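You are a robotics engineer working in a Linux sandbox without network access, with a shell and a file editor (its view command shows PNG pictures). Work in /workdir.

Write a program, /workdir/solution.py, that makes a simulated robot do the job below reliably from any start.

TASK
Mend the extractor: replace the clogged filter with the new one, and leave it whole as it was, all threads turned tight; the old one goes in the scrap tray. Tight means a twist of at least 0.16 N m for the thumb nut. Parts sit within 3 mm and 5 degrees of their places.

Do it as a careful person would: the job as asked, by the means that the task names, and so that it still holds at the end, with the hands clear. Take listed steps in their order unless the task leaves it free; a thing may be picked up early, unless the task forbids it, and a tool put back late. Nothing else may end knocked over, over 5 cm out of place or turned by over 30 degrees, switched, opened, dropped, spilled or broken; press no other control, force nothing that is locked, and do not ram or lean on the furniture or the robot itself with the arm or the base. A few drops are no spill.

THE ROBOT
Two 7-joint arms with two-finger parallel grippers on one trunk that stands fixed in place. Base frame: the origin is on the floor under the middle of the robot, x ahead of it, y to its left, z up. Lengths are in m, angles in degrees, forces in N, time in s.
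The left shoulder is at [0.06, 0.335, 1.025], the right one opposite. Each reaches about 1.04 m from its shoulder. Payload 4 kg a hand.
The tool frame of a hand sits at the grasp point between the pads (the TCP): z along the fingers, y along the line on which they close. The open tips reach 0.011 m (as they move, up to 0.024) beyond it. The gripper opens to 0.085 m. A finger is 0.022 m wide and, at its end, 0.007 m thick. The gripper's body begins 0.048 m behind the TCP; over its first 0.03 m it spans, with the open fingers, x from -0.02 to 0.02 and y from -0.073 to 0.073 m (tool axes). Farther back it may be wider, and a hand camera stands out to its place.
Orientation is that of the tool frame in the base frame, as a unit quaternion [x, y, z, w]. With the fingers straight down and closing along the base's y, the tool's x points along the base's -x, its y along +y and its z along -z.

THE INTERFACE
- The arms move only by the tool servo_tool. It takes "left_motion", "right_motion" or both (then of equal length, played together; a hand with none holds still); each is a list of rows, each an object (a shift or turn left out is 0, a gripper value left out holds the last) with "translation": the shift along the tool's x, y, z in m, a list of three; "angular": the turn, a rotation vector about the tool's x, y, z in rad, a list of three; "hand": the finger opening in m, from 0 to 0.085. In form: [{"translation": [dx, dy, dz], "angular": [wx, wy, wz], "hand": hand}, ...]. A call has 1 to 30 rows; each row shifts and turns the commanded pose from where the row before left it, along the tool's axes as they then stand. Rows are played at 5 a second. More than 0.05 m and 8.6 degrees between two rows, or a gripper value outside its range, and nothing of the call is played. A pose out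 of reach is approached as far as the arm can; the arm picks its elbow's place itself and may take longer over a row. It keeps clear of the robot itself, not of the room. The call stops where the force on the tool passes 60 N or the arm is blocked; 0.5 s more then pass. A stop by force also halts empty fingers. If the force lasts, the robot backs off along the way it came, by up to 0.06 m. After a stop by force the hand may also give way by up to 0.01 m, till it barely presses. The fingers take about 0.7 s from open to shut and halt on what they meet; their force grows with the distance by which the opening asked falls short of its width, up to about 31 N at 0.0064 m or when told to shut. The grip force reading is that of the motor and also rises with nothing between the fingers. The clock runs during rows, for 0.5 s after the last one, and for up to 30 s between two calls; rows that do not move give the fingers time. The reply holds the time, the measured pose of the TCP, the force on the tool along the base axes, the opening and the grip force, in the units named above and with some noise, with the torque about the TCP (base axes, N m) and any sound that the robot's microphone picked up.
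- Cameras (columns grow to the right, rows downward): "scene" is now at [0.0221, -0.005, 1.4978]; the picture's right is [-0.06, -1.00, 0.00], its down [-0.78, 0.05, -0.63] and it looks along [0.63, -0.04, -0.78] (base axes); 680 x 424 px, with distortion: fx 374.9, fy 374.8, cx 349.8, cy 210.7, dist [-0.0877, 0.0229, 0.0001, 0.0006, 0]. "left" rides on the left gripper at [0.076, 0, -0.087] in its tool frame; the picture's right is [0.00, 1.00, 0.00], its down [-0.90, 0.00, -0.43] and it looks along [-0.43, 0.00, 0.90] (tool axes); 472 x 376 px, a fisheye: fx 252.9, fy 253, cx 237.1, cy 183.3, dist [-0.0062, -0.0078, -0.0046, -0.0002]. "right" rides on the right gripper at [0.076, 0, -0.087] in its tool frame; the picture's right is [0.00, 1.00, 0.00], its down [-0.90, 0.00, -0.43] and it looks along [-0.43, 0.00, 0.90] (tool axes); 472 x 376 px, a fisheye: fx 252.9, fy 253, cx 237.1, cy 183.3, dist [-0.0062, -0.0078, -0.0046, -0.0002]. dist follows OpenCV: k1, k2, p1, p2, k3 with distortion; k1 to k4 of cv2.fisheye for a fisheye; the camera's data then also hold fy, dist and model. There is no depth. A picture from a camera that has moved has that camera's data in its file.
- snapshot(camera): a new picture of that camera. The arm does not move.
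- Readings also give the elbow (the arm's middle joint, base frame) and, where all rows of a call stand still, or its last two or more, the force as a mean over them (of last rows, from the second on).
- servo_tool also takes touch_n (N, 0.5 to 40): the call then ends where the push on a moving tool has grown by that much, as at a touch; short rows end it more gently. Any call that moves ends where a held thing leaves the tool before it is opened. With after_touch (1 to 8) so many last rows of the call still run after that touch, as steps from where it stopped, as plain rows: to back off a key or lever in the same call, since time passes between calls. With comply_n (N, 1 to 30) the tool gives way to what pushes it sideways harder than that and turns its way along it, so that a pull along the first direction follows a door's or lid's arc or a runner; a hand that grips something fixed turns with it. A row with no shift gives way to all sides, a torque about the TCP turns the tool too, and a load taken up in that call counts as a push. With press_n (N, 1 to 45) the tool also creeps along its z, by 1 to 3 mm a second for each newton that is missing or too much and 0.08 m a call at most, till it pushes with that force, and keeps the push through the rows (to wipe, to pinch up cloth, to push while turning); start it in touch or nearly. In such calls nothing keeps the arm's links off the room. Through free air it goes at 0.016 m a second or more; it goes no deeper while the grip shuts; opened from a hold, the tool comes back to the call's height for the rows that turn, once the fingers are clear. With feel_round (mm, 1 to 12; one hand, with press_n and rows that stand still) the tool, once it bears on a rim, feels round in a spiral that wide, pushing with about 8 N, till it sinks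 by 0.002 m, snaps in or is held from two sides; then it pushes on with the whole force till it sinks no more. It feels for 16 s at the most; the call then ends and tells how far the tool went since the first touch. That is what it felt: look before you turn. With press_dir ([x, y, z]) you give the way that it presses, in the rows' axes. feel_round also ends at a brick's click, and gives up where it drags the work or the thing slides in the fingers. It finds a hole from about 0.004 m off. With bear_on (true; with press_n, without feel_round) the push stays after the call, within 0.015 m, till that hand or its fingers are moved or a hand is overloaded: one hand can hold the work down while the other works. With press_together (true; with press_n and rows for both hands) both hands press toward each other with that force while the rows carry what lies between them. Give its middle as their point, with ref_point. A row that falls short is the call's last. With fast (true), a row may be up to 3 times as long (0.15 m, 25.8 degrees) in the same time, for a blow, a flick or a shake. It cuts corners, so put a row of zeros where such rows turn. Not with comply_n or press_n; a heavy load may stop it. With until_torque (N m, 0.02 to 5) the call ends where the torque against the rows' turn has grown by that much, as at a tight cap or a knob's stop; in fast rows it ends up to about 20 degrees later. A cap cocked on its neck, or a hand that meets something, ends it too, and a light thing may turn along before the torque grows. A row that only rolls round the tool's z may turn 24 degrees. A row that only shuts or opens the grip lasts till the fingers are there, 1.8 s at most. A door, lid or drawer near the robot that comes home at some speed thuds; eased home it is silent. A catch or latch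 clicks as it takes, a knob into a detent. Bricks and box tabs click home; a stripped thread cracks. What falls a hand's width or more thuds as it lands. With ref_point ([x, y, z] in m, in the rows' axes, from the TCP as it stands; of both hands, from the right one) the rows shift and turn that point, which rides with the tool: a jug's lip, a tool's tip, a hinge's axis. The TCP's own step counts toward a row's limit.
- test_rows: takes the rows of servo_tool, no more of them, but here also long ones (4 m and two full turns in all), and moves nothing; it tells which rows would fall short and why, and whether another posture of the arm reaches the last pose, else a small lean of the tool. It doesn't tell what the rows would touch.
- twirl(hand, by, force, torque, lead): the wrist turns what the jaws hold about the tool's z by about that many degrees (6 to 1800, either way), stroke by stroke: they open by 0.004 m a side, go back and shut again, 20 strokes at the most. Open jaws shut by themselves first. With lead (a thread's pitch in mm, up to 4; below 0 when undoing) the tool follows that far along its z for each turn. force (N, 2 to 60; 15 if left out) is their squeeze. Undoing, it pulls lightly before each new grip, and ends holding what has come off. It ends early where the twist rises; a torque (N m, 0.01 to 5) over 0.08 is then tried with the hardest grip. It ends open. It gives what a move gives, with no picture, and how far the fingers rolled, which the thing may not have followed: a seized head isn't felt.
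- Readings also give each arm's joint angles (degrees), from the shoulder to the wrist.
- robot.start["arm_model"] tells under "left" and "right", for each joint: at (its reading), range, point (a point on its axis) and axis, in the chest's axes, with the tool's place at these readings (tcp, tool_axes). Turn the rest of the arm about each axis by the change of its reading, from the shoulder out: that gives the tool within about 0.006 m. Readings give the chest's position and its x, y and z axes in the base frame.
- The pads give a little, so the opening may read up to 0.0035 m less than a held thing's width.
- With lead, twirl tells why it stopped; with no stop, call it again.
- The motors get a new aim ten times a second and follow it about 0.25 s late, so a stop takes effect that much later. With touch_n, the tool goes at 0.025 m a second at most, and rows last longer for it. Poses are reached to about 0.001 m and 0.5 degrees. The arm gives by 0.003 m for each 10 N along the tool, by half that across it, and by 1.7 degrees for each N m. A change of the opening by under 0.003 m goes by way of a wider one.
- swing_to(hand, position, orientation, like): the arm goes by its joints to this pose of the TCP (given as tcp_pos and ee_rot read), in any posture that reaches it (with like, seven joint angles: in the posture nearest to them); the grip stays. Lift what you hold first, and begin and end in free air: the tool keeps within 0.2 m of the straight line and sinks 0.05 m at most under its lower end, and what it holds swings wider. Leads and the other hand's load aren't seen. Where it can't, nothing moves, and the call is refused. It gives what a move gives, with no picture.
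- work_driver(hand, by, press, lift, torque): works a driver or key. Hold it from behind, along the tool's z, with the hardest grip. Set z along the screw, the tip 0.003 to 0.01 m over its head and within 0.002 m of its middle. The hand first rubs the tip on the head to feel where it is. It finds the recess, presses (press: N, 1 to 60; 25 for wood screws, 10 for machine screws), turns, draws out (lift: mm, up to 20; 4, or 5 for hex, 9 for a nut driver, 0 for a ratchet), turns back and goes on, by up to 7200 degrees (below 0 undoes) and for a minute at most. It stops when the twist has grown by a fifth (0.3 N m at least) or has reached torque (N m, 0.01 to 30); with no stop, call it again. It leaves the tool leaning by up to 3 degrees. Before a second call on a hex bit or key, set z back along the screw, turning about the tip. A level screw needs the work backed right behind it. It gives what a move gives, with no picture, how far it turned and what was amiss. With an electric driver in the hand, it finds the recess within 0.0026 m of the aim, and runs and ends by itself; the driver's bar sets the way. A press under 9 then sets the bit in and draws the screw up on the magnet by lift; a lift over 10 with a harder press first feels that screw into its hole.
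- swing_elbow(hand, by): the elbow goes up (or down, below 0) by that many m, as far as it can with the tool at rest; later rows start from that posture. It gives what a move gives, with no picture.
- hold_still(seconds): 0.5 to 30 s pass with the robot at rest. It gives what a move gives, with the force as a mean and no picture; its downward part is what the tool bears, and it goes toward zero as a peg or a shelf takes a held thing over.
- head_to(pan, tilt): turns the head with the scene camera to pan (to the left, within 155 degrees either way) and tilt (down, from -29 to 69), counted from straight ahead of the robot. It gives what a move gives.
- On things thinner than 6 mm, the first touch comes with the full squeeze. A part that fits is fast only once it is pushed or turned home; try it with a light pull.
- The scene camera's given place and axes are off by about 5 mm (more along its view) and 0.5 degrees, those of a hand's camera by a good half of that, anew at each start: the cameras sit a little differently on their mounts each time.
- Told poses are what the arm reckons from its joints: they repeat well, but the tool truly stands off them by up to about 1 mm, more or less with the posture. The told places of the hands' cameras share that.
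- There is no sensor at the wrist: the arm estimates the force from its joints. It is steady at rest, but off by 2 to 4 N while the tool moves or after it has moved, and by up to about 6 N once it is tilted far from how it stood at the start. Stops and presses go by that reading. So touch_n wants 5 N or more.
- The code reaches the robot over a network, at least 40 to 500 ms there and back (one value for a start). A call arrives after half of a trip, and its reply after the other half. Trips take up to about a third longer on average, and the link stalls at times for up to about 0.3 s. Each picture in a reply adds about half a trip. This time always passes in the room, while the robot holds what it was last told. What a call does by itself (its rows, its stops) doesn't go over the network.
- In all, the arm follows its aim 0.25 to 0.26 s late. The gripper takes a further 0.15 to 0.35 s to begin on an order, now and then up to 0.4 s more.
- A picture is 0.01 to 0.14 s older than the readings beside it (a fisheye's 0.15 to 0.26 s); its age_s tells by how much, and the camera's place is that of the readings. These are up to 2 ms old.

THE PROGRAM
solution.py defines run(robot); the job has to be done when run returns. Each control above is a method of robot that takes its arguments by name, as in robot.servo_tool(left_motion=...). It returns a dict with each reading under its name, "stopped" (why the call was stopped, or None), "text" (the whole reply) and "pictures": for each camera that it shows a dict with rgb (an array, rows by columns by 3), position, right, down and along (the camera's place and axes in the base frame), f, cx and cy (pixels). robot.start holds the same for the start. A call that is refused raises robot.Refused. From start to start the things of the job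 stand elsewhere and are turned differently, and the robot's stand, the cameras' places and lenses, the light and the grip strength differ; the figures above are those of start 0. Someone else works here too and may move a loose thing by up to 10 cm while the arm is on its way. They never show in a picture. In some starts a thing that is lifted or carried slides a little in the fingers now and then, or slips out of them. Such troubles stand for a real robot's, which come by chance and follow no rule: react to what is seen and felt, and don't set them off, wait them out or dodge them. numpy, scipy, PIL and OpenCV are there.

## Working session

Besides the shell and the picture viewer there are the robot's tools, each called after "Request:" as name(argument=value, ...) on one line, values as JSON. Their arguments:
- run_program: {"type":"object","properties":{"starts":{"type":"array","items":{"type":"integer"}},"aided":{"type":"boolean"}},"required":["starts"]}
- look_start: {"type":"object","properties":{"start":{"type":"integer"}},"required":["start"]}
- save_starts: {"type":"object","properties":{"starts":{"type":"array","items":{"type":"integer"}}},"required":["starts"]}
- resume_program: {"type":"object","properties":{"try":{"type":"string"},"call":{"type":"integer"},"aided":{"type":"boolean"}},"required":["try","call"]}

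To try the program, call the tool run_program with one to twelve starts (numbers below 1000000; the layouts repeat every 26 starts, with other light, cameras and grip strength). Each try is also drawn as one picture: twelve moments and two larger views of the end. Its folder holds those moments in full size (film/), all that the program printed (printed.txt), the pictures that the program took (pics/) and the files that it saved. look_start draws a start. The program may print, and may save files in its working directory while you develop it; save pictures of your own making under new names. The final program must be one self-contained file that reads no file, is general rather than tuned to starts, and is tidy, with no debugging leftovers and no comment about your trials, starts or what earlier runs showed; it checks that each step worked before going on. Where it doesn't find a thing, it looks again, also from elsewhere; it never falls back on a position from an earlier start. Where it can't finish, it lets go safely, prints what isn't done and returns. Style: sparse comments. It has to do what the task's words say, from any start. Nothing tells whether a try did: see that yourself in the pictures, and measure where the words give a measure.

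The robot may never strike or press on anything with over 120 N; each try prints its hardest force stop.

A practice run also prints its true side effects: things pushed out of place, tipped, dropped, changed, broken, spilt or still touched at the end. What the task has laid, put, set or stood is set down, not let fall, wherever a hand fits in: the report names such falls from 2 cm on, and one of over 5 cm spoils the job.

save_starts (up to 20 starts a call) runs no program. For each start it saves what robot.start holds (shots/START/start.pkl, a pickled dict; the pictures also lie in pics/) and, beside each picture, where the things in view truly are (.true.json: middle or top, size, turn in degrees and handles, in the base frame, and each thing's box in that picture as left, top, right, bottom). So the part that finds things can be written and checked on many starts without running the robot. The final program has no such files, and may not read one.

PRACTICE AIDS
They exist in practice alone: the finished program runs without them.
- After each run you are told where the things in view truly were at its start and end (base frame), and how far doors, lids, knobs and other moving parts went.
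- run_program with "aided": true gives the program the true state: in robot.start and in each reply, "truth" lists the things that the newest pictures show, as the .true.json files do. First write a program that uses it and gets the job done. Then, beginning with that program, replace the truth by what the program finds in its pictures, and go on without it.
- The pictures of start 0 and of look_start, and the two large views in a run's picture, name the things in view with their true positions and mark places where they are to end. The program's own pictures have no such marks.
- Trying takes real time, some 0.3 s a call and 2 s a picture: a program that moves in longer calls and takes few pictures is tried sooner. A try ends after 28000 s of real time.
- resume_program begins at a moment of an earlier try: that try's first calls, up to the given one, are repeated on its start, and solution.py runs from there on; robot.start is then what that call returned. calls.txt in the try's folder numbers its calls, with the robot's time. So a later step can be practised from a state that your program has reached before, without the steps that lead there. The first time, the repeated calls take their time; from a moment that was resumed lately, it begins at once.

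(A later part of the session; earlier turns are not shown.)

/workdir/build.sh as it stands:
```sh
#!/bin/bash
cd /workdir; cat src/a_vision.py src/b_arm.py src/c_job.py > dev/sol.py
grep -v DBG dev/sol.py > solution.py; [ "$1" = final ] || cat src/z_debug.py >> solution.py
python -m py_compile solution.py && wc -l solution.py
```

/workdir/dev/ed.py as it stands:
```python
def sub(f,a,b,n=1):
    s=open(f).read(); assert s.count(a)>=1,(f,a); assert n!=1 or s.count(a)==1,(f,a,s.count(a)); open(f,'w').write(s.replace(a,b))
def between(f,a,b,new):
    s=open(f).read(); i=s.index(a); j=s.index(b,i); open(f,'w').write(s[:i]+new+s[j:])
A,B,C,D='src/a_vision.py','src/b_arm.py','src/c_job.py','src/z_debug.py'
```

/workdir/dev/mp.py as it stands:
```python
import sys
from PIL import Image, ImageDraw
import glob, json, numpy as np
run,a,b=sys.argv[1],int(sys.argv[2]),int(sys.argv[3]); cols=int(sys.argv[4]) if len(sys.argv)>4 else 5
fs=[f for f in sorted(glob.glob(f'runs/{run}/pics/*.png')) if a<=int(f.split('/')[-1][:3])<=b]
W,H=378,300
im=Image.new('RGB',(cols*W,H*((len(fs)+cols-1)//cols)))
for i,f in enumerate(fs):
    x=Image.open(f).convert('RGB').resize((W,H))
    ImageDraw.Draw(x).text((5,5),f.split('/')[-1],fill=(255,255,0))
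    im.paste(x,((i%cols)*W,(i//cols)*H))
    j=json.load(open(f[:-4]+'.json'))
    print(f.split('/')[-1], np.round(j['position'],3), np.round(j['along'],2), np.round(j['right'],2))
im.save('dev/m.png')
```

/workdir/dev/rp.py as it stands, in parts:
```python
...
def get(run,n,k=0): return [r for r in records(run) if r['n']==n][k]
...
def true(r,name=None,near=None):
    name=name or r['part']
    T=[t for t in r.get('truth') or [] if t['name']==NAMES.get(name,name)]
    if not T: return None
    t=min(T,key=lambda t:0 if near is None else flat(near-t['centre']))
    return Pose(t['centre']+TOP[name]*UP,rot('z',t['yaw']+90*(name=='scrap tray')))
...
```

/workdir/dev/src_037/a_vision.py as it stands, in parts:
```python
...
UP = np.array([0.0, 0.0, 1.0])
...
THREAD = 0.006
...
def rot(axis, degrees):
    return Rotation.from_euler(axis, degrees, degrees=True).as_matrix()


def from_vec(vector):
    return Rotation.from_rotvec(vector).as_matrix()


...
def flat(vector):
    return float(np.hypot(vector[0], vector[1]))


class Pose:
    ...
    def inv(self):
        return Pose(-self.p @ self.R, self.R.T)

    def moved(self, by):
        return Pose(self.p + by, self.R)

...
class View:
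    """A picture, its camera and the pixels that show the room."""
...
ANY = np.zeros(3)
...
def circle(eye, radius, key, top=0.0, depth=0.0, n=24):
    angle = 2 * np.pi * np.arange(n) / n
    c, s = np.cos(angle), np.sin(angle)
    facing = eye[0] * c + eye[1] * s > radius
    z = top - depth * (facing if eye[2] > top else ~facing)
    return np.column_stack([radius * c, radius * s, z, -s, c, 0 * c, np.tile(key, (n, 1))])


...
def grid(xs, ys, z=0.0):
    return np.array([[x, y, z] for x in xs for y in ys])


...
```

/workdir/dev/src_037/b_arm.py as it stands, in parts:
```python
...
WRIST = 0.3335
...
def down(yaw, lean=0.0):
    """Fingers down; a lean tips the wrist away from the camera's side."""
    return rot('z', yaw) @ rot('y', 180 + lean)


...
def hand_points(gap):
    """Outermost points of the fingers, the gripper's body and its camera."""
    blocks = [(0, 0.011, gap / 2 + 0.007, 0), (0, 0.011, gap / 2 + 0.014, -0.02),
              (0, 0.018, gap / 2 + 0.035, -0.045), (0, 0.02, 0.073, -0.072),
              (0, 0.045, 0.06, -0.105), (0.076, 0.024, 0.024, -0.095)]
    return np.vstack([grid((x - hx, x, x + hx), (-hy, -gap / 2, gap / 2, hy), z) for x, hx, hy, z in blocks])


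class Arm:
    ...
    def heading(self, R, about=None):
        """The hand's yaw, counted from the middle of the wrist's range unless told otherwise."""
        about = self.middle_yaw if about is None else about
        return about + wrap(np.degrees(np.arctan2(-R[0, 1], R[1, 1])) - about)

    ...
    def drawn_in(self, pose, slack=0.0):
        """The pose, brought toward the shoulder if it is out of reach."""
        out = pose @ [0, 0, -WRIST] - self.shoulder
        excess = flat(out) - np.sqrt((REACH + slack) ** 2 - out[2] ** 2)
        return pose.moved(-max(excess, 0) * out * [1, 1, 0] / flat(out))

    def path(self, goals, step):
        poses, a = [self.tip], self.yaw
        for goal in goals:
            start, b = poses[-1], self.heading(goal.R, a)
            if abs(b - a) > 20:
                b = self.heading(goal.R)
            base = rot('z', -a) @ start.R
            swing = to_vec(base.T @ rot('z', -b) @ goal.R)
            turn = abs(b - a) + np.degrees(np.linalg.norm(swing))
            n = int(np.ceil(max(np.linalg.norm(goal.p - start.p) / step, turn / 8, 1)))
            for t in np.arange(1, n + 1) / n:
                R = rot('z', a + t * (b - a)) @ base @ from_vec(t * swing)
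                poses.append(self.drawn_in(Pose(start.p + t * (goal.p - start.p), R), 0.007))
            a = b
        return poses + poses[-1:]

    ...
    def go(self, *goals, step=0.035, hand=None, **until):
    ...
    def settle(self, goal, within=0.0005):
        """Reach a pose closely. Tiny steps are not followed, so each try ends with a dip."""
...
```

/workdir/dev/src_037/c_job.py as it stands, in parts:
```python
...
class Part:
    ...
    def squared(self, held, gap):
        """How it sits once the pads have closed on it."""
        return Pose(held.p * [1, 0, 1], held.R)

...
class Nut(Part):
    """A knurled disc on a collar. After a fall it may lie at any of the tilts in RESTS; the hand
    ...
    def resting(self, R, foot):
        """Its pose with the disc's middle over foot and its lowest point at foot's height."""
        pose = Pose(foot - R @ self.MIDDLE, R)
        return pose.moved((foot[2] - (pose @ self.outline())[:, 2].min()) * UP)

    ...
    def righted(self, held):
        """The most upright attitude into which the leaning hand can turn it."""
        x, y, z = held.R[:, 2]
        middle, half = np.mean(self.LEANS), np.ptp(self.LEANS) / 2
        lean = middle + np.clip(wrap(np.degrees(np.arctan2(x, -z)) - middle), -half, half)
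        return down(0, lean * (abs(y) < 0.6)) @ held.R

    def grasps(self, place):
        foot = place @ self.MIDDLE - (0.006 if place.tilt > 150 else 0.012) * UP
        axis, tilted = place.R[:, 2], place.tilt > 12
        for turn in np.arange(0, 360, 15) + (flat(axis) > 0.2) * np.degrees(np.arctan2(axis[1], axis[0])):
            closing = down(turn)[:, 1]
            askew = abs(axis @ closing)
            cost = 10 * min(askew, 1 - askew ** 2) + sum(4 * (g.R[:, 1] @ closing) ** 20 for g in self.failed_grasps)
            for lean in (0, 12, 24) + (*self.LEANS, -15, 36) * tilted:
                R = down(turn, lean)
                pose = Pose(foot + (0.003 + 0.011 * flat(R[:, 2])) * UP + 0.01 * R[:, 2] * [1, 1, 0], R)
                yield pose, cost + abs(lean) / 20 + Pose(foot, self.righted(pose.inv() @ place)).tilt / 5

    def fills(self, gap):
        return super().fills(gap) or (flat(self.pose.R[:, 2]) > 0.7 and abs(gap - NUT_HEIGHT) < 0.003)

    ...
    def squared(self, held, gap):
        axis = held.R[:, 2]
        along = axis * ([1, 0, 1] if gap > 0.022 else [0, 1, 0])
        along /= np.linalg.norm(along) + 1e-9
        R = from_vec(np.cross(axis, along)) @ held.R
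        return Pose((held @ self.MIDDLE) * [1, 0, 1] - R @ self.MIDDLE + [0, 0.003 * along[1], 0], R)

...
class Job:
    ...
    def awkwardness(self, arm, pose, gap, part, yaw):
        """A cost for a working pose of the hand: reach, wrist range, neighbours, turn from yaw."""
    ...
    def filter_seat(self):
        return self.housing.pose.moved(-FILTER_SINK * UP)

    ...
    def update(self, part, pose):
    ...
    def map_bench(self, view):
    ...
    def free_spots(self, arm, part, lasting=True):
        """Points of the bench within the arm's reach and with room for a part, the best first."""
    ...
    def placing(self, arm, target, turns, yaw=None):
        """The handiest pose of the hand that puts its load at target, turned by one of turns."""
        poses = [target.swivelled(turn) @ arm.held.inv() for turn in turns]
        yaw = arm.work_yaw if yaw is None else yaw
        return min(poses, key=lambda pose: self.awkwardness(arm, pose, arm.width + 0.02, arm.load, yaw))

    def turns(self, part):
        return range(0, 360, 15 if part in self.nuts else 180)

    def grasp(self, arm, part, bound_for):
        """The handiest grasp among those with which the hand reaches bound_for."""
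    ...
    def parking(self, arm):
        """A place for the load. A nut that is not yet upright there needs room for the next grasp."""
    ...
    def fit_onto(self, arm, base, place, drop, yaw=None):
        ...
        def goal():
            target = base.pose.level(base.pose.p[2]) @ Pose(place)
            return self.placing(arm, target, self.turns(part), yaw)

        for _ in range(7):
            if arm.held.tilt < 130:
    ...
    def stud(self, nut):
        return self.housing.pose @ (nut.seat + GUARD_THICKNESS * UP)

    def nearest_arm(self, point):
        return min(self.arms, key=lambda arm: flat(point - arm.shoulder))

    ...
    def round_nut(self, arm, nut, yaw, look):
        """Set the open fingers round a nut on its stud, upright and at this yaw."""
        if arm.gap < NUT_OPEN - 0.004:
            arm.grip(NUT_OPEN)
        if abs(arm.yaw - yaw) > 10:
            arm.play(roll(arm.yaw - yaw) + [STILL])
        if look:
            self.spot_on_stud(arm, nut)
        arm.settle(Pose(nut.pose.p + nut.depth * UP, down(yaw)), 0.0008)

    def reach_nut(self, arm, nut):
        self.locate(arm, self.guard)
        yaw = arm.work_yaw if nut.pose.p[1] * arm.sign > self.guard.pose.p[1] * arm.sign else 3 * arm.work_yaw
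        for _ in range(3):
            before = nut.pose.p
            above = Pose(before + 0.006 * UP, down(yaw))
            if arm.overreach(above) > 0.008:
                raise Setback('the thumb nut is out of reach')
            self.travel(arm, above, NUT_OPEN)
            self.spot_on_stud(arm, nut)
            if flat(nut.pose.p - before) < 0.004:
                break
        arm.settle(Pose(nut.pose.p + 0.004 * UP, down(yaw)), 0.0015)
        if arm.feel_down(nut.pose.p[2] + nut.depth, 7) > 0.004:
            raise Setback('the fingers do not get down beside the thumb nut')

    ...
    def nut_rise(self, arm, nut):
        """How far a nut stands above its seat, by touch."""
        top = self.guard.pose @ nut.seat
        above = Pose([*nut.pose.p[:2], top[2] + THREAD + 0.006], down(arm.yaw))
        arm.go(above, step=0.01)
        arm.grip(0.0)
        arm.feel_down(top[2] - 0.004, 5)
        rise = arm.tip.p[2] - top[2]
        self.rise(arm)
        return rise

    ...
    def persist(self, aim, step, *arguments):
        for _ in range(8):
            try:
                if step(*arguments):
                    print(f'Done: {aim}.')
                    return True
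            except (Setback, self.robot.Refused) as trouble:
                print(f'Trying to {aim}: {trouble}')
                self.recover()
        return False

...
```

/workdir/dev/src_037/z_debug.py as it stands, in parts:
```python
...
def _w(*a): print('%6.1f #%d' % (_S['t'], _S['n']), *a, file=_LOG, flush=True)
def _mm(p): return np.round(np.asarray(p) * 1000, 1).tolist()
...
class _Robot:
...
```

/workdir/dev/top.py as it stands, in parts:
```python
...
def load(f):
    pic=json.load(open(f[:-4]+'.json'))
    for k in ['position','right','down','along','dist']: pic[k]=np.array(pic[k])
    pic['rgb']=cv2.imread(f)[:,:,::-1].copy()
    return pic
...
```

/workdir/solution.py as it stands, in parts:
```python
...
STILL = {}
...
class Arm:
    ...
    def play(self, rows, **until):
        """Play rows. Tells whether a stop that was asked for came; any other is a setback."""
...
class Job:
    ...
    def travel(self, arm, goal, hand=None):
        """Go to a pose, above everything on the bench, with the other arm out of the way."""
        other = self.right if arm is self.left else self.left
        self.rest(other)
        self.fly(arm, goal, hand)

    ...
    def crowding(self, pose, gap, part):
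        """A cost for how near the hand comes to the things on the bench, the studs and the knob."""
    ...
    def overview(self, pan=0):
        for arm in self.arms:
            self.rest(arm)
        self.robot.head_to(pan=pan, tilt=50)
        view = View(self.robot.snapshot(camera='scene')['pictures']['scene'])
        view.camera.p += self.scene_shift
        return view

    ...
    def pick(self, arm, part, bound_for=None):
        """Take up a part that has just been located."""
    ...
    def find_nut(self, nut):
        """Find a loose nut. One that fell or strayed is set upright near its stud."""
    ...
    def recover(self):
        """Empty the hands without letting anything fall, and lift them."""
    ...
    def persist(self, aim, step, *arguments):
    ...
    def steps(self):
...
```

View /workdir/dev/m.png

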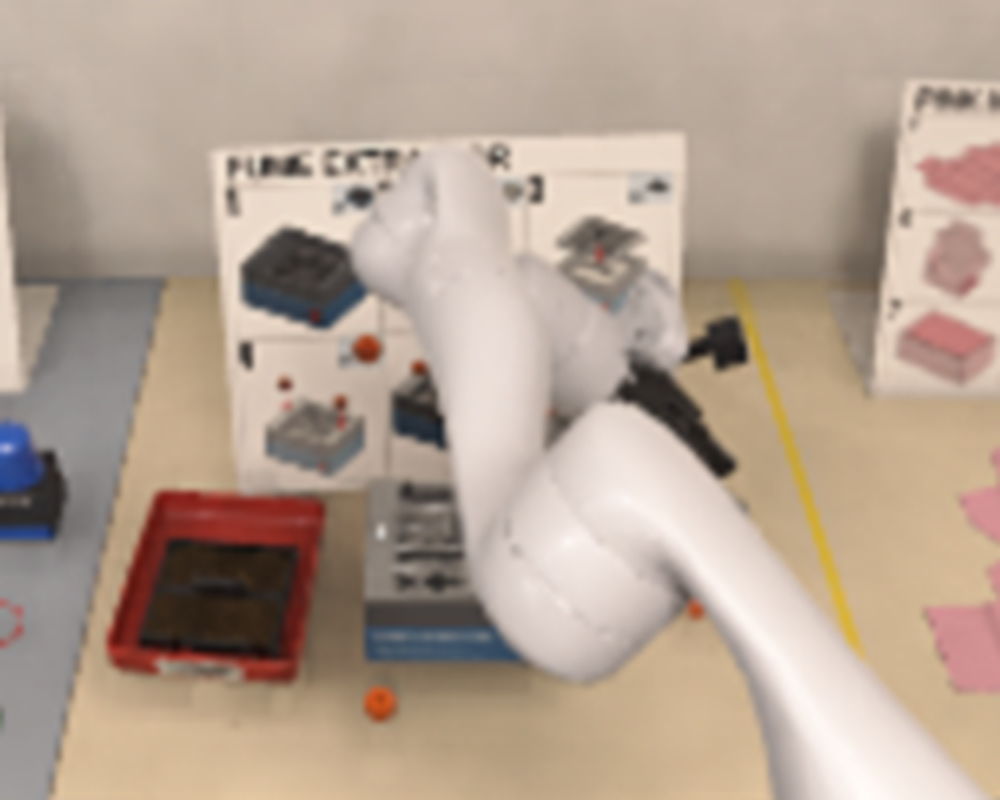

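```bash
cd /workdir && python dev/mp.py 038_start340 298 333 4 && sed -n 288,335p runs/038_start340/calls.txt | tr '\n' ';'; python - <<'E'
import sys; sys.path[:0]=['dev']
from ed import *
sub(B,'''    """Outermost points of the fingers, the gripper's body and its camera."""''','''    """Outermost points of the fingers, the gripper's body, its camera and the wrist."""''')
sub(B,'''    return np.vstack([grid((x - hx, x, x + hx), (-hy, -gap / 2, gap / 2, hy), z) for x, hx, hy, z in blocks])
''','''    points = [grid((x - hx, x, x + hx), (-hy, -gap / 2, gap / 2, hy), z) for x, hx, hy, z in blocks]
    return np.vstack(points + [circle(UP, 0.045, ANY, -z, n=12)[:, :3] for z in np.arange(0.125, 0.23, 0.02)])
''')
sub(B,'''    def path(self, goals, step):
''','''    def leaned_in(self, pose):
        """The pose, its wrist tipped toward the shoulder by up to 3 degrees if it is out of reach."""
        turn = np.cross(UP, self.drawn_in(pose, 0.004).p - pose.p) / WRIST
        return Pose(pose.p, from_vec(turn / max(flat(turn) / np.radians(3), 1)) @ pose.R)

    def path(self, goals, step):
''')
sub(C,"""        arm.settle(Pose(nut.pose.p + nut.depth * UP, down(yaw)), 0.0008)
""","""        arm.settle(arm.leaned_in(Pose(nut.pose.p + nut.depth * UP, down(yaw))), 0.0008)
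""")
sub(C,"""            above = Pose(before + 0.006 * UP, down(yaw))
""","""            above = arm.leaned_in(Pose(before + 0.006 * UP, down(yaw)))
""")
sub(C,"""        arm.settle(Pose(nut.pose.p + 0.004 * UP, down(yaw)), 0.0015)
""","""        arm.settle(arm.leaned_in(Pose(nut.pose.p + 0.004 * UP, down(yaw))), 0.0015)
""")
sub(C,"""        above = Pose([*nut.pose.p[:2], top[2] + THREAD + 0.006], down(arm.yaw))
        arm.go(above, step=0.01)
""","""        above = Pose([*nut.pose.p[:2], top[2] + THREAD + 0.006], down(arm.yaw))
        arm.go(arm.leaned_in(above), step=0.01)
""")
sub(C,"""            return self.placing(arm, target, self.turns(part), yaw)

        for _ in range(7):""","""            above = self.placing(arm, target, self.turns(part), yaw).moved(drop * UP)
            return (arm.leaned_in(above) if part in self.nuts else above).moved(-drop * UP)

        for _ in range(7):""")
sub(C,"""            cost = 10 * min(askew, 1 - askew ** 2) + sum(4 * (g.R[:, 1] @ closing) ** 20 for g in self.failed_grasps)
            for lean in (0, 12, 24) + (*self.LEANS, -15, 36) * tilted:
                R = down(turn, lean)
                pose = Pose(foot + (0.003 + 0.011 * flat(R[:, 2])) * UP + 0.01 * R[:, 2] * [1, 1, 0], R)
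                yield pose, cost + abs(lean) / 20 + Pose(foot, self.righted(pose.inv() @ place)).tilt / 5
""","""            for lean in (0, 12, 24) + (*self.LEANS, -15, 36) * tilted:
                R = down(turn, lean)
                pose = Pose(foot + (0.003 + 0.011 * flat(R[:, 2])) * UP + 0.01 * R[:, 2] * [1, 1, 0], R)
                failures = sum((g.R[:, 1] @ R[:, 1] * (g.R[:, 2] @ R[:, 2])) ** 20 for g in self.failed_grasps)
                cost = 10 * min(askew, 1 - askew ** 2) + 6 * failures + abs(lean) / 20
                yield pose, cost + Pose(foot, self.righted(pose.inv() @ place)).tilt / 5
""")
sub(C,"""            closing = down(turn)[:, 1]
            askew = abs(axis @ closing)
""","""            askew = abs(axis @ down(turn)[:, 1])
""")
sub(C,"""        for _ in range(8):
            try:
                if step(*arguments):""","""        for _ in range(12):
            try:
                if step(*arguments):""")
E
./build.sh
```

```text
298_right.png [ 0.56  -0.184  0.996] [ 0.01 -0.3  -0.95] [1.   0.01 0.  ]
301_right.png [0.588 0.007 0.997] [-0.   -0.3  -0.95] [ 1. -0.  0.]
304_right.png [0.699 0.008 0.971] [ 0.   -0.31 -0.95] [ 1. -0.  0.]
315_right.png [ 0.699 -0.012  0.999] [ 0.   -0.26 -0.97] [ 1.  0. -0.]
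318_right.png [ 0.686 -0.156  0.998] [ 0.   -0.27 -0.96] [ 1. -0.  0.]
322_right.png [ 0.687 -0.126  0.893] [ 0.01 -0.23 -0.97] [1.   0.   0.01]
333_right.png [ 0.686 -0.146  0.999] [ 0.   -0.26 -0.97] [ 1. -0.  0.]
288 614.0 s servo_tool;289 615.2 s servo_tool;290 617.0 s servo_tool;291 618.4 s servo_tool;292 619.2 s servo_tool;293 619.2 s snapshot;294 620.9 s servo_tool;295 621.7 s servo_tool;296 621.7 s snapshot;297 625.5 s servo_tool;298 630.3 s servo_tool;299 631.0 s servo_tool;300 631.1 s snapshot;301 632.5 s servo_tool;302 633.7 s servo_tool;303 636.9 s servo_tool;304 638.4 s servo_tool;305 640.0 s servo_tool;306 641.1 s servo_tool;307 641.9 s servo_tool;308 642.0 s snapshot;309 644.5 s servo_tool;310 648.8 s servo_tool;311 653.2 s servo_tool;312 653.9 s servo_tool;313 654.0 s snapshot;314 655.0 s servo_tool;315 657.8 s servo_tool;316 658.9 s servo_tool;317 661.1 s servo_tool;318 662.8 s servo_tool;319 663.6 s servo_tool;320 663.7 s snapshot;321 670.6 s servo_tool;322 675.1 s servo_tool;323 675.9 s servo_tool;324 675.9 s snapshot;325 677.3 s servo_tool;326 678.4 s servo_tool;327 679.6 s servo_tool;328 680.7 s servo_tool;329 682.5 s servo_tool;330 684.5 s servo_tool;331 685.7 s swing_elbow;332 696.1 s swing_to;333 698.9 s servo_tool;334 699.7 s servo_tool;335 699.7 s snapshot;1768 solution.py
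```

View /workdir/dev/m.png

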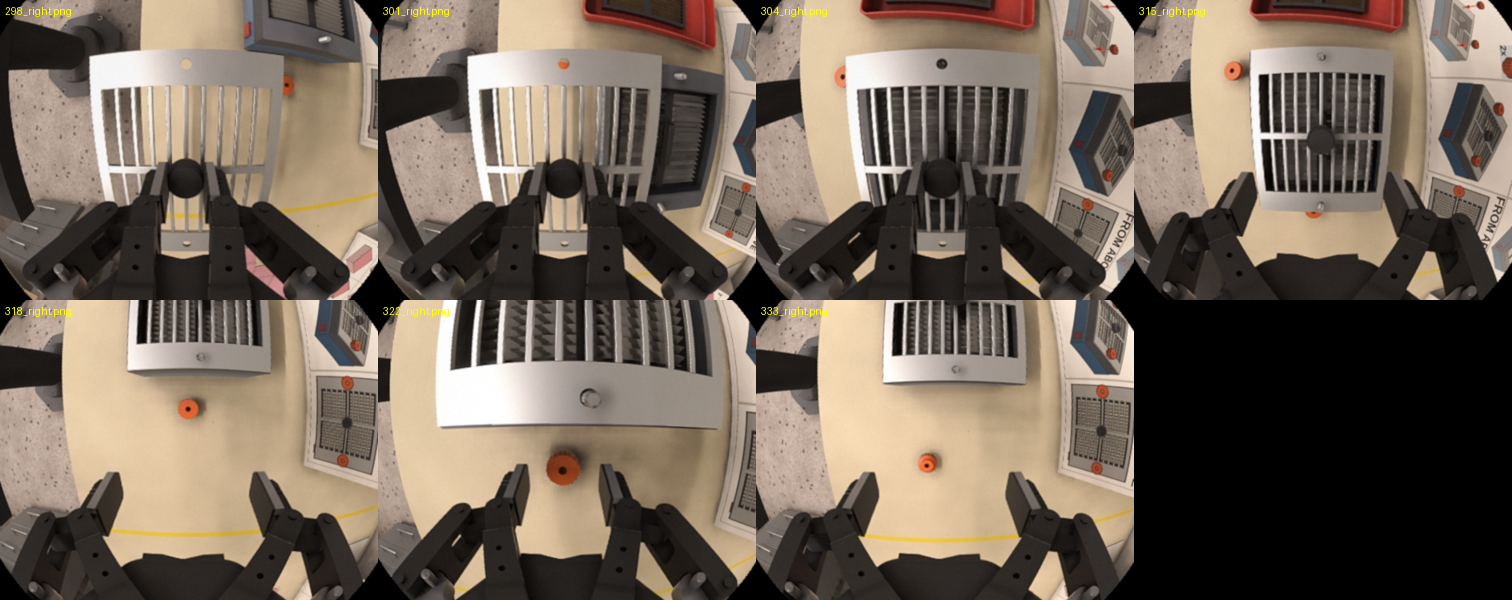

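```bash
cd /workdir && cat > dev/t54.py <<'E'
import sys,json,glob,time; sys.path[:0]=['dev']
from rp import *
from multiprocessing import Pool
def bend(arm,pose):
    u=pose@[0,0,-WRIST]-arm.shoulder; return np.degrees(np.arccos(u@pose.R[:,2]/np.linalg.norm(u)))
def case(a):
    run,k,phase=a
    s=int(run.split('start')[1])%26
    d={}
    for c in (s,s+208,s+182):
        try: T=json.load(open(f'shots/{c}/pics/000_scene.true.json'))
        except FileNotFoundError: continue
        if isinstance(T,dict): T=T.get('things',T)
        d.update({t['name']:t for t in T})
    j=Job(Fake); j.table=0.74
    h=np.array(d['fume extractor']['centre'])
    j.update(j.guard,Pose([h[0],h[1],0.822],rot('z',-90)))
    j.new.pose=Pose(d['new filter']['centre'],rot('z',d['new filter']['yaw']))
    j.tray.pose=Pose(np.add(d['scrap tray']['centre'],0.015*UP),rot('z',d['scrap tray']['yaw']+90))
    j.map_bench(View(load(sorted(glob.glob(f'runs/{run}/pics/*_scene.png'))[1])))
    if phase=='late': j.new.pose=j.filter_seat()
    else: j.guard_spot=next(j.free_spots(j.right,j.guard),None)
    nut=j.nuts[k]; own=j.nearest_arm(j.stud(nut)); nut.on_stud=False; nut.fell=True
    spot=next(j.free_spots(own,nut))
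    nut.pose=nut.resting(rot('y',180),spot); out=[]; t0=time.process_time()
    try:
        for _ in range(5):
            g=j.grasp(own,nut,None); aw=j.awkwardness(own,g,0.045,nut,own.heading(g.R))
            own.load,own.width=nut,0.025; own.held=nut.squared(g.inv()@nut.pose,0.025)
            place,turns=j.parking(own); p=j.placing(own,place,turns)
            out.append('g%.0f/b%.0f/a%.1f p%.0f/b%.0f t%.0f %s'%(180-g.tilt,bend(own,g),aw,180-p.tilt,bend(own,p),place.tilt,(100*(place.p-h)[:2]).round()))
            own.load=None
            tilt=min((r[0] for r in Nut.RESTS if r[0] not in (28,52)),key=lambda t:abs(t-place.tilt))
            if place.tilt<25: break
            ax=place.R[:,2]; nut.pose=nut.resting(rot('yz',[tilt,np.degrees(np.arctan2(ax[1],ax[0]))]),np.r_[place.p[:2],0.74])
        else: out.append('ENDLESS')
    except Setback as e: out.append('FAIL '+str(e))
    return '%s %s %s %s %.0fs | '%(s,h[:2],own.side[0]+str(k),phase,time.process_time()-t0)+' | '.join(out)
if __name__=='__main__':
    runs=[r.split('/')[1] for r in sorted(glob.glob('runs/038_*'))]+['036_start328','036_start335','030_start323','030_start324','036_start324','036_start334','036_start331']
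    runs=[r for r in runs if glob.glob('runs/'+r)]
    with Pool(os.cpu_count()) as p:
        for l in p.imap(case,[(r,k,ph) for r in runs for k in (0,1) for ph in ('early','late')]): print(l,flush=True)
E
nproc; time OMP_NUM_THREADS=1 python dev/t54.py > dev/t54.out; cat dev/t54.out | cut -c1-200
```

```text
2
13 [ 0.648 -0.005] l0 early 1s | g30/b92/a0.0 p48/b85 t102 [-15.   7.] | g30/b112/a0.0 p48/b56 t27 [-13.   7.] | g0/b96/a0.0 p0/b96 t0 [-12.   7.]
13 [ 0.648 -0.005] l0 late 1s | g30/b92/a0.0 p48/b85 t102 [-15.   7.] | g30/b112/a0.0 p48/b56 t27 [-13.   7.] | g0/b96/a0.0 p0/b96 t0 [-12.   7.]
13 [ 0.648 -0.005] r1 early 1s | g48/b90/a0.0 p30/b94 t102 [  7. -21.] | g15/b98/a0.1 p48/b91 t42 [  4. -14.] | g0/b95/a0.2 p0/b94 t0 [  4. -14.]
13 [ 0.648 -0.005] r1 late 2s | g48/b91/a0.0 p30/b77 t102 [ -4. -19.] | g15/b106/a0.0 p48/b91 t42 [ -1. -14.] | g0/b95/a0.5 p0/b95 t0 [ -0. -14.]
24 [ 0.648 -0.005] l0 early 1s | g30/b85/a0.0 p48/b121 t102 [-15.   7.] | g48/b83/a0.3 p30/b69 t27 [-11.   7.] | g0/b95/a0.0 p0/b95 t0 [-12.   7.]
24 [ 0.648 -0.005] l0 late 1s | g30/b85/a0.0 p48/b121 t102 [-15.   7.] | g48/b83/a0.3 p30/b69 t27 [-11.   7.] | g0/b95/a0.0 p0/b95 t0 [-12.   7.]
24 [ 0.648 -0.005] r1 early 1s | g48/b91/a0.0 p30/b65 t102 [ -6. -17.] | g30/b120/a1.0 p48/b66 t27 [ -2. -14.] | g0/b95/a0.0 p0/b95 t0 [ -2. -14.]
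24 [ 0.648 -0.005] r1 late 2s | g48/b91/a0.0 p30/b77 t102 [ -4. -19.] | g15/b106/a0.0 p48/b91 t42 [ -1. -14.] | g0/b95/a0.5 p0/b95 t0 [ -0. -14.]
25 [ 0.698 -0.105] r0 early 1s | g30/b105/a0.6 p48/b82 t102 [-15.   7.] | g30/b111/a0.0 p48/b83 t27 [-13.   7.] | g0/b95/a0.0 p0/b95 t0 [-13.   7.]
25 [ 0.698 -0.105] r0 late 2s | g48/b97/a0.0 p30/b84 t102 [-15.   7.] | g30/b111/a0.2 p48/b74 t27 [ -1. -14.] | g12/b94/a0.0 p12/b94 t0 [ -0. -14.]
25 [ 0.698 -0.105] r1 early 0s | g30/b86/a0.0 p48/b63 t102 [ -7. -16.] | g30/b117/a0.0 p48/b45 t27 [ -7. -13.] | g0/b95/a0.0 p0/b96 t0 [-13.  -7.]
25 [ 0.698 -0.105] r1 late 2s | g48/b97/a0.0 p30/b110 t102 [ -4. -20.] | g30/b86/a1.0 p48/b74 t27 [ -1. -14.] | g0/b95/a0.2 p0/b95 t0 [ -0. -14.]
0 [0.648 0.045] l0 early 1s | g30/b82/a0.0 p48/b110 t102 [-15.   9.] | g30/b98/a0.0 p48/b50 t27 [-12.   7.] | g0/b96/a0.0 p0/b96 t0 [-12.   7.]
0 [0.648 0.045] l0 late 1s | g30/b82/a0.0 p48/b110 t102 [-15.   9.] | g30/b98/a0.0 p48/b50 t27 [-12.   7.] | g0/b96/a0.0 p0/b96 t0 [-12.   7.]
0 [0.648 0.045] r1 early 2s | g48/b86/a0.0 p30/b92 t102 [  3. -21.] | g15/b99/a0.1 p48/b87 t42 [ -1. -13.] | g12/b91/a0.0 p12/b91 t0 [ -2. -13.]
0 [0.648 0.045] r1 late 2s | g48/b86/a0.0 p30/b79 t102 [ -4. -19.] | g15/b105/a0.0 p48/b87 t42 [ -1. -13.] | g12/b91/a0.0 p12/b91 t0 [ -0. -13.]
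1 [0.648 0.045] l0 early 2s | g30/b83/a0.0 p48/b86 t102 [-15.   3.] | g30/b112/a0.0 p48/b53 t27 [-12.   5.] | g0/b96/a0.0 p0/b96 t0 [-12.   5.]
1 [0.648 0.045] l0 late 2s | g30/b83/a0.0 p48/b86 t102 [-15.   3.] | g30/b112/a0.0 p48/b53 t27 [-12.   5.] | g0/b96/a0.0 p0/b96 t0 [-12.   5.]
1 [0.648 0.045] r1 early 2s | g48/b87/a0.0 p30/b92 t102 [  4. -21.] | g15/b99/a0.1 p48/b87 t42 [ -1. -14.] | g0/b95/a0.5 p0/b95 t0 [ -0. -14.]
1 [0.648 0.045] r1 late 2s | g48/b87/a0.0 p30/b79 t102 [ -4. -19.] | g15/b105/a0.0 p48/b87 t42 [ -1. -14.] | g0/b95/a0.5 p0/b95 t0 [ -0. -14.]
2 [ 0.698 -0.055] l0 early 1s | g30/b84/a0.0 p48/b104 t102 [-13.  10.] | g30/b99/a1.8 p48/b34 t27 [-12.   7.] | g0/b95/a0.0 p0/b95 t0 [-12.   7.]
2 [ 0.698 -0.055] l0 late 1s | g30/b84/a0.0 p48/b104 t102 [-13.  10.] | g30/b99/a1.8 p48/b34 t27 [-12.   7.] | g0/b95/a0.0 p0/b95 t0 [-12.   7.]
2 [ 0.698 -0.055] r1 early 1s | g48/b93/a0.0 p30/b76 t102 [ -9. -16.] | g30/b116/a0.0 p48/b41 t27 [ -9. -13.] | g0/b95/a0.0 p0/b94 t0 [  2. -13.]
2 [ 0.698 -0.055] r1 late 2s | g48/b93/a0.0 p30/b108 t102 [ -3. -21.] | g30/b87/a1.2 p48/b70 t27 [ -1. -13.] | g12/b93/a0.0 p12/b93 t0 [ -0. -13.]
3 [ 0.698 -0.005] l0 early 1s | g30/b78/a2.4 p48/b82 t102 [-15.   3.] | g30/b111/a0.0 p48/b33 t27 [-13.   5.] | g0/b95/a0.0 p0/b96 t0 [-17.   9.]
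3 [ 0.698 -0.005] l0 late 1s | g30/b92/a0.0 p48/b82 t102 [-15.   3.] | g30/b111/a0.0 p48/b33 t27 [-13.   5.] | g0/b95/a0.0 p0/b95 t0 [-13.   5.]
3 [ 0.698 -0.005] r1 early 1s | g48/b90/a0.0 p30/b94 t102 [  4. -23.] | g15/b97/a0.0 p48/b90 t42 [ -0. -13.] | g12/b92/a0.0 p12/b92 t0 [  0. -13.]
3 [ 0.698 -0.005] r1 late 2s | g48/b90/a0.0 p30/b106 t102 [ -4. -20.] | g30/b90/a1.0 p48/b65 t27 [ -1. -13.] | g12/b92/a0.0 p12/b92 t0 [ -0. -13.]
4 [ 0.698 -0.055] l0 early 1s | g30/b92/a0.0 p48/b79 t102 [-15.   6.] | g30/b112/a0.0 p48/b57 t27 [-13.   7.] | g0/b95/a0.0 p0/b95 t0 [-13.   7.]
4 [ 0.698 -0.055] l0 late 1s | g30/b92/a0.0 p48/b79 t102 [-15.   6.] | g30/b112/a0.0 p48/b57 t27 [-13.   7.] | g0/b95/a0.0 p0/b95 t0 [-13.   7.]
4 [ 0.698 -0.055] r1 early 1s | g48/b93/a0.0 p30/b63 t102 [ -8. -17.] | g15/b109/a1.0 p48/b94 t42 [ -1. -13.] | g12/b93/a0.0 p12/b93 t0 [ -0. -13.]
4 [ 0.698 -0.055] r1 late 2s | g48/b93/a0.0 p30/b108 t102 [ -4. -20.] | g30/b88/a1.0 p48/b70 t27 [ -1. -13.] | g12/b93/a0.0 p12/b93 t0 [ -0. -13.]
5 [ 0.648 -0.005] l0 early 1s | g30/b85/a0.0 p48/b85 t102 [-15.   7.] | g30/b112/a0.0 p48/b56 t27 [-12.   7.] | g0/b95/a0.0 p0/b95 t0 [-12.   7.]
5 [ 0.648 -0.005] l0 late 1s | g30/b85/a0.0 p48/b85 t102 [-15.   7.] | g30/b112/a0.0 p48/b56 t27 [-12.   7.] | g0/b95/a0.0 p0/b95 t0 [-12.   7.]
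5 [ 0.648 -0.005] r1 early 1s | g48/b91/a0.0 p30/b77 t102 [ -4. -19.] | g15/b106/a0.0 p48/b91 t42 [ -2. -14.] | g0/b95/a0.0 p0/b95 t0 [  1. -15.]
5 [ 0.648 -0.005] r1 late 2s | g48/b91/a0.0 p30/b77 t102 [ -4. -19.] | g15/b106/a0.0 p48/b91 t42 [ -2. -14.] | g0/b95/a0.0 p0/b95 t0 [ -1. -14.]
6 [ 0.698 -0.005] l0 early 1s | g30/b82/a0.0 p48/b102 t102 [-15.  11.] | g48/b107/a1.1 p30/b68 t27 [-11.   7.] | g0/b95/a0.0 p0/b95 t0 [-12.   7.]
6 [ 0.698 -0.005] l0 late 1s | g30/b82/a0.0 p48/b102 t102 [-15.  11.] | g48/b107/a1.1 p30/b68 t27 [-11.   7.] | g0/b95/a0.0 p0/b95 t0 [-12.   7.]
6 [ 0.698 -0.005] r1 early 1s | g48/b90/a0.0 p30/b114 t102 [ -9. -14.] | g48/b73/a0.5 p30/b75 t27 [ -0. -14.] | g0/b94/a0.0 p0/b94 t0 [ -0. -14.]
6 [ 0.698 -0.005] r1 late 2s | g48/b90/a0.0 p30/b94 t102 [  0. -21.] | g15/b98/a0.1 p48/b91 t42 [ -1. -14.] | g0/b94/a0.5 p0/b94 t0 [ -0. -14.]
7 [ 0.698 -0.055] l0 early 0s | g30/b83/a0.0 p48/b104 t102 [-13.  10.] | g30/b99/a1.8 p48/b33 t27 [-12.  10.] | g0/b95/a0.1 p0/b95 t0 [-12.  10.]
7 [ 0.698 -0.055] l0 late 0s | g30/b83/a0.0 p48/b104 t102 [-13.  10.] | g30/b99/a1.8 p48/b33 t27 [-12.  10.] | g0/b95/a0.1 p0/b95 t0 [-12.  10.]
7 [ 0.698 -0.055] r1 early 1s | g48/b94/a0.0 p30/b74 t102 [ -6. -18.] | g30/b116/a0.0 p48/b70 t27 [ -4. -14.] | g0/b95/a0.0 p0/b95 t0 [ -0. -14.]
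7 [ 0.698 -0.055] r1 late 2s | g48/b94/a0.0 p30/b108 t102 [ -4. -20.] | g30/b88/a1.0 p48/b71 t27 [ -1. -15.] | g0/b95/a0.3 p0/b95 t0 [ -0. -15.]
8 [ 0.698 -0.055] l0 early 1s | g30/b85/a0.0 p48/b104 t102 [-15.  11.] | g30/b99/a1.2 p48/b34 t27 [-12.   6.] | g0/b95/a0.0 p0/b95 t0 [-12.   6.]
8 [ 0.698 -0.055] l0 late 1s | g30/b85/a0.0 p48/b104 t102 [-15.  11.] | g30/b99/a1.2 p48/b34 t27 [-12.   6.] | g0/b95/a0.0 p0/b95 t0 [-12.   6.]
8 [ 0.698 -0.055] r1 early 1s | g48/b95/a0.0 p30/b96 t102 [  3. -21.] | g15/b97/a0.1 p48/b72 t42 [ -1. -16.] | g0/b95/a0.0 p0/b95 t0 [ -0. -16.]
8 [ 0.698 -0.055] r1 late 1s | g48/b95/a0.0 p30/b96 t102 [  0. -21.] | g15/b97/a0.1 p48/b72 t42 [ -1. -16.] | g0/b95/a0.0 p0/b95 t0 [ -0. -16.]
16 [0.698 0.095] l0 early 1s | g30/b79/a0.0 p48/b116 t102 [-15.   6.] | g30/b90/a0.0 p48/b45 t27 [-12.   5.] | g0/b95/a0.0 p0/b95 t0 [-12.   5.]
16 [0.698 0.095] l0 late 1s | g30/b79/a0.0 p48/b116 t102 [-15.   6.] | g30/b90/a0.0 p48/b45 t27 [-12.   5.] | g0/b95/a0.0 p0/b95 t0 [-12.   5.]
16 [0.698 0.095] l1 early 2s | g30/b91/a0.0 p48/b81 t102 [-15.  -7.] | g30/b112/a0.0 p48/b82 t27 [ -5. -13.] | g0/b94/a0.0 p0/b95 t0 [-12.  -6.]
16 [0.698 0.095] l1 late 2s | g30/b99/a0.0 p48/b81 t102 [-15.  -7.] | g30/b112/a0.0 p48/b82 t27 [ -5. -13.] | g0/b94/a0.0 p0/b94 t0 [ -5. -13.]
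23 [0.698 0.095] l0 early 1s | g30/b78/a0.0 p48/b89 t102 [-15.   2.] | g30/b109/a0.0 p48/b68 t27 [-12.   7.] | g0/b95/a0.0 p0/b95 t0 [-12.   7.]
23 [0.698 0.095] l0 late 1s | g30/b78/a0.0 p48/b89 t102 [-15.   2.] | g30/b109/a0.0 p48/b68 t27 [-12.   7.] | g0/b95/a0.0 p0/b95 t0 [-12.   7.]
23 [0.698 0.095] l1 early 3s | g30/b91/a0.0 p48/b81 t102 [-15.  -7.] | g30/b112/a0.0 p48/b83 t27 [ -6. -14.] | g0/b94/a0.0 p0/b95 t0 [-12.  -6.]
23 [0.698 0.095] l1 late 3s | g30/b99/a0.0 p48/b81 t102 [-15.  -7.] | g30/b112/a0.0 p48/b83 t27 [ -6. -14.] | g0/b94/a0.0 p0/b94 t0 [ -6. -14.]
11 [0.598 0.045] l0 early 0s | g30/b66/a0.0 p48/b77 t102 [-9. 15.] | g30/b115/a0.0 p48/b95 t27 [-9. 15.] | g0/b96/a0.0 p0/b96 t0 [-8. 15.]
11 [0.598 0.045] l0 late 0s | g30/b66/a0.0 p48/b77 t102 [-9. 15.] | g30/b115/a0.0 p48/b95 t27 [-9. 15.] | g0/b96/a0.0 p0/b96 t0 [-8. 15.]
11 [0.598 0.045] r1 early 2s | g48/b86/a0.0 p30/b81 t102 [ -4. -19.] | g15/b105/a0.0 p48/b86 t42 [ -1. -13.] | g12/b91/a0.0 p12/b91 t0 [ -0. -13.]
11 [0.598 0.045] r1 late 2s | g48/b86/a0.0 p30/b81 t102 [ -4. -19.] | g15/b105/a0.0 p48/b86 t42 [ -1. -13.] | g12/b91/a0.0 p12/b91 t0 [ -0. -13.]
12 [ 0.598 -0.105] r0 early 1s | g30/b72/a0.1 p48/b69 t102 [ -7. -16.] | g30/b117/a0.0 p48/b88 t27 [-12.   6.] | g0/b96/a0.2 p0/b96 t0 [-12.   6.]
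12 [ 0.598 -0.105] r0 late 2s | g30/b72/a0.1 p48/b33 t102 [ -6. -17.] | g15/b109/a1.0 p48/b88 t42 [-12.   6.] | g0/b96/a0.2 p0/b96 t0 [-12.   6.]
12 [ 0.598 -0.105] r1 early 1s | g48/b97/a0.0 p30/b63 t102 [ -7. -17.] | g30/b121/a1.0 p48/b44 t27 [ -5. -13.] | g0/b96/a0.0 p0/b96 t0 [ -1. -13.]
12 [ 0.598 -0.105] r1 late 2s | g48/b98/a0.0 p30/b85 t102 [  1. -21.] | g30/b112/a1.2 p48/b76 t27 [ -1. -14.] | g0/b95/a0.2 p0/b95 t0 [ -0. -14.]
22 [0.698 0.045] l0 early 1s | g30/b80/a0.0 p48/b99 t102 [-13.  11.] | g48/b110/a1.3 p30/b66 t27 [-11.   7.] | g0/b95/a0.0 p0/b95 t0 [-12.   7.]
22 [0.698 0.045] l0 late 1s | g30/b80/a0.0 p48/b99 t102 [-13.  11.] | g48/b110/a1.3 p30/b66 t27 [-11.   7.] | g0/b95/a0.0 p0/b95 t0 [-12.   7.]
22 [0.698 0.045] r1 early 1s | g48/b87/a0.0 p30/b104 t102 [ -4. -20.] | g30/b92/a1.0 p48/b62 t27 [ -1. -14.] | g0/b94/a0.2 p0/b94 t0 [ -0. -14.]
22 [0.698 0.045] r1 late 1s | g48/b87/a0.0 p30/b92 t102 [  0. -21.] | g15/b99/a0.1 p48/b87 t42 [ -1. -14.] | g0/b94/a0.5 p0/b94 t0 [ -0. -14.]
19 [ 0.598 -0.005] l0 early 1s | g30/b87/a0.0 p48/b106 t102 [-12.  11.] | g48/b107/a0.2 p30/b71 t27 [-11.   7.] | g0/b96/a0.0 p0/b96 t0 [-12.   7.]
19 [ 0.598 -0.005] l0 late 1s | g30/b87/a0.0 p48/b106 t102 [-12.  11.] | g48/b107/a0.2 p30/b71 t27 [-11.   7.] | g0/b96/a0.0 p0/b96 t0 [-12.   7.]
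19 [ 0.598 -0.005] r1 early 2s | g48/b90/a0.0 p30/b92 t102 [ 10. -17.] | g30/b104/a3.2 p48/b65 t27 [ -1. -13.] | g12/b92/a0.0 p12/b92 t0 [ -0. -13.]
19 [ 0.598 -0.005] r1 late 2s | g48/b90/a0.0 p30/b92 t102 [ 10. -17.] | g30/b104/a3.2 p48/b65 t27 [ -1. -13.] | g12/b92/a0.0 p12/b92 t0 [ -0. -13.]
real	0m50.774s
user	1m38.541s
sys	0m0.381s
```

```bash
cd /workdir && python - <<'E'
import pickle
s=pickle.load(open('shots/0/start.pkl','rb'))
for j in s['arm_model']['right']['joints'] if 'joints' in s['arm_model']['right'] else s['arm_model']['right']: print(j)
E
grep -c "DROP" runs/02[0-9]*/printed.txt | grep -v ':0'; grep -h "trouble\|does not get\|do not get" runs/02[0-9]*/printed.txt | sort | uniq -c | sort -rn | head -20
cat > dev/t55.py <<'E'
import sys,json,glob; sys.path[:0]=['dev']
from rp import *
for run in sorted(glob.glob('runs/02[2-6]*')):
    out=[]
    for f in sorted(glob.glob(run+'/pics/*_[lr]*.json')):
        if 'true' in f or '000_' in f: continue
        j=json.load(open(f)); side='left' if 'left' in f else 'right'
        r,d,a=(np.array(j[k]) for k in ('right','down','along'))
        z=0.9*a-0.43*d; x=-0.43*a-0.9*d
        tip=np.array(j['position'])-0.076*x+0.111*z
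        u=tip-WRIST*z-[0.06,0.335*(1 if side=='left' else -1),1.025]
        b=np.degrees(np.arccos(u@z/np.linalg.norm(u)/np.linalg.norm(z)))
        if b>106 and z[2]>-0.9: out.append('%s:%.0f'%(f.split('/')[-1][:5],b))
    if out: print(run,out, [l.strip() for l in open(run+'/printed.txt') if 'get ' in l])
E
python dev/t55.py | cut -c1-700
```

```text
at
range
point
axis
slides
tcp
tool_axes
runs/020_start0/printed.txt:6
runs/020_start16/printed.txt:5
runs/020_start21/printed.txt:3
runs/021_start12/printed.txt:6
runs/021_start15/printed.txt:6
runs/021_start21/printed.txt:1
runs/021_start23/printed.txt:2
runs/022_start14/printed.txt:6
runs/022_start20/printed.txt:2
runs/022_start3/printed.txt:3
runs/022_start9/printed.txt:6
runs/024_start12/printed.txt:8
runs/024_start19/printed.txt:2
runs/024_start2/printed.txt:6
runs/024_start46/printed.txt:5
runs/024_start9/printed.txt:6
runs/025_start12/printed.txt:1
runs/025_start19/printed.txt:4
runs/025_start22/printed.txt:5
runs/025_start3/printed.txt:1
runs/025_start7/printed.txt:5
     22   trouble the thumb nut is not to be seen
      8 Trying to calibrate the left camera: the left arm does not get where it should
      7   trouble the thumb nut is no longer there
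      5   trouble the fingers do not get down beside the thumb nut
      4 While clearing the left hand: the left arm does not get where it should
      3   trouble the thumb nut is not seen in the fingers
      3   trouble the thumb nut does not come to stand upright
      3   trouble the right hand met something on its way down
      2 Trying to fit the new filter: the fingers do not get down beside the new filter
      2   trouble the thumb nut slipped out of the fingers
      2   trouble the left arm does not get where it should
      1 prep the left arm does not get where it should
      1   trouble the left arm was stopped: stopped in row 6 (left hand): the arm was blocked (hand on something outside); the commanded pose is now the measured one
      1   trouble the fingers did not close on the thumb nut
runs/022_start14 ['136_r:107'] []
runs/022_start3 ['312_l:123', '341_l:122', '348_l:123', '447_r:114', '455_r:115'] ['trouble the fingers do not get down beside the thumb nut']
runs/024_start2 ['611_r:107'] []
runs/026_start12 ['126_r:123'] []
runs/026_start19 ['040_r:119', '047_r:121'] []
runs/026_start3 ['048_r:106', '126_r:122', '133_r:123'] []
runs/026_start7 ['206_r:122', '215_r:123'] []
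```

```bash
cd /workdir && python - <<'E'
import sys; sys.path[:0]=['dev']
from ed import *
sub(B,"self.drawn_in(pose, 0.004).p - pose.p","self.drawn_in(pose).p - pose.p")
E
cat > dev/z_lean.py <<'E'

def _leaned(s, pose):
    out = (s.shoulder - pose.p) * [1, 1, 0]; out /= flat(out)
    return Pose(pose.p, from_vec(np.radians(2.5) * np.cross(UP, out)) @ pose.R)
Arm.leaned_in = _leaned
def _test(robot):
    job = Job(robot); rng = np.random.default_rng(int(1e4 * sum(robot.start['left_tcp_pos'])))
    for aim, *step in job.steps():
        if aim.startswith('take off'): break
        job.persist(aim, *step)
    nut = job.nuts[int(rng.random() < 0.65)]
    job.guard_spot = next(job.free_spots(job.right, job.guard), None)
    job.persist('off', job.take_nut_off, nut)
    arm, h, hard = job.nearest_arm(job.stud(nut)), job.housing.pose.p, 0
    if rng.random() < 0.6: job.guard_spot = None
    for k in range(4):
        # grip leaning one way, let go leaning the other way a little above the bench
        nut.grasps = lambda place: [(Pose(place @ nut.MIDDLE - 0.002 * UP + 0.01 * down(t, -30)[:, 2] * [1, 1, 0], down(t, -30)), 0) for t in range(0, 360, 15)]
        try:
            try: job.pick(arm, nut)
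            finally: del nut.grasps
            spot = next(job.free_spots(arm, nut, lasting=False))
            poses = [Pose(spot + rng.uniform(0.03, 0.05) * UP, down(t, 48)) for t in range(0, 360, 15)]
            job.travel(arm, min(poses, key=lambda p: job.awkwardness(arm, p, 0.045, nut, arm.work_yaw) + job.crowding(p, 0.045, nut)))
        except Setback as e:
            print('prep', e); job.recover(); job.persist('find', lambda: job.find_nut(nut) or True); continue
        nut.pose, nut.fell, arm.load = arm.tip @ arm.held, True, None
        arm.play([{'hand': 0.04}] + [STILL] * 9); job.recover()
        job.overview(); other = job.nuts[nut is job.nuts[0]]
        T = [t for t in _S['truth'] if t['name'] == 'thumb nut' and flat(t['centre'] - other.pose.p) > 0.012]
        msg = 'DROP %d %s -> %s' % (k, arm.side, [(_mm(t['centre'] - h), t.get('tilt')) for t in T])
        print(msg); _w(msg); t0 = _S['t']
        hard += any((t.get('tilt') or 0) > 60 for t in T)
        ok = job.persist('find', lambda: job.find_nut(nut) or True)
        print('  ', ok, '%d s' % (_S['t'] - t0), flush=True)
        if not ok: return
        if hard == 2 or _S['t'] > 520: break
    job.persist('on', job.fit_nut, nut)
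    job.recover(); job.overview()
def run(robot):
    try: _test(_Robot(robot))
    except Exception: _w(traceback.format_exc()); raise
E
./build.sh && cat dev/z_lean.py >> solution.py && python -m py_compile solution.py
```

```text
1768 solution.py
```

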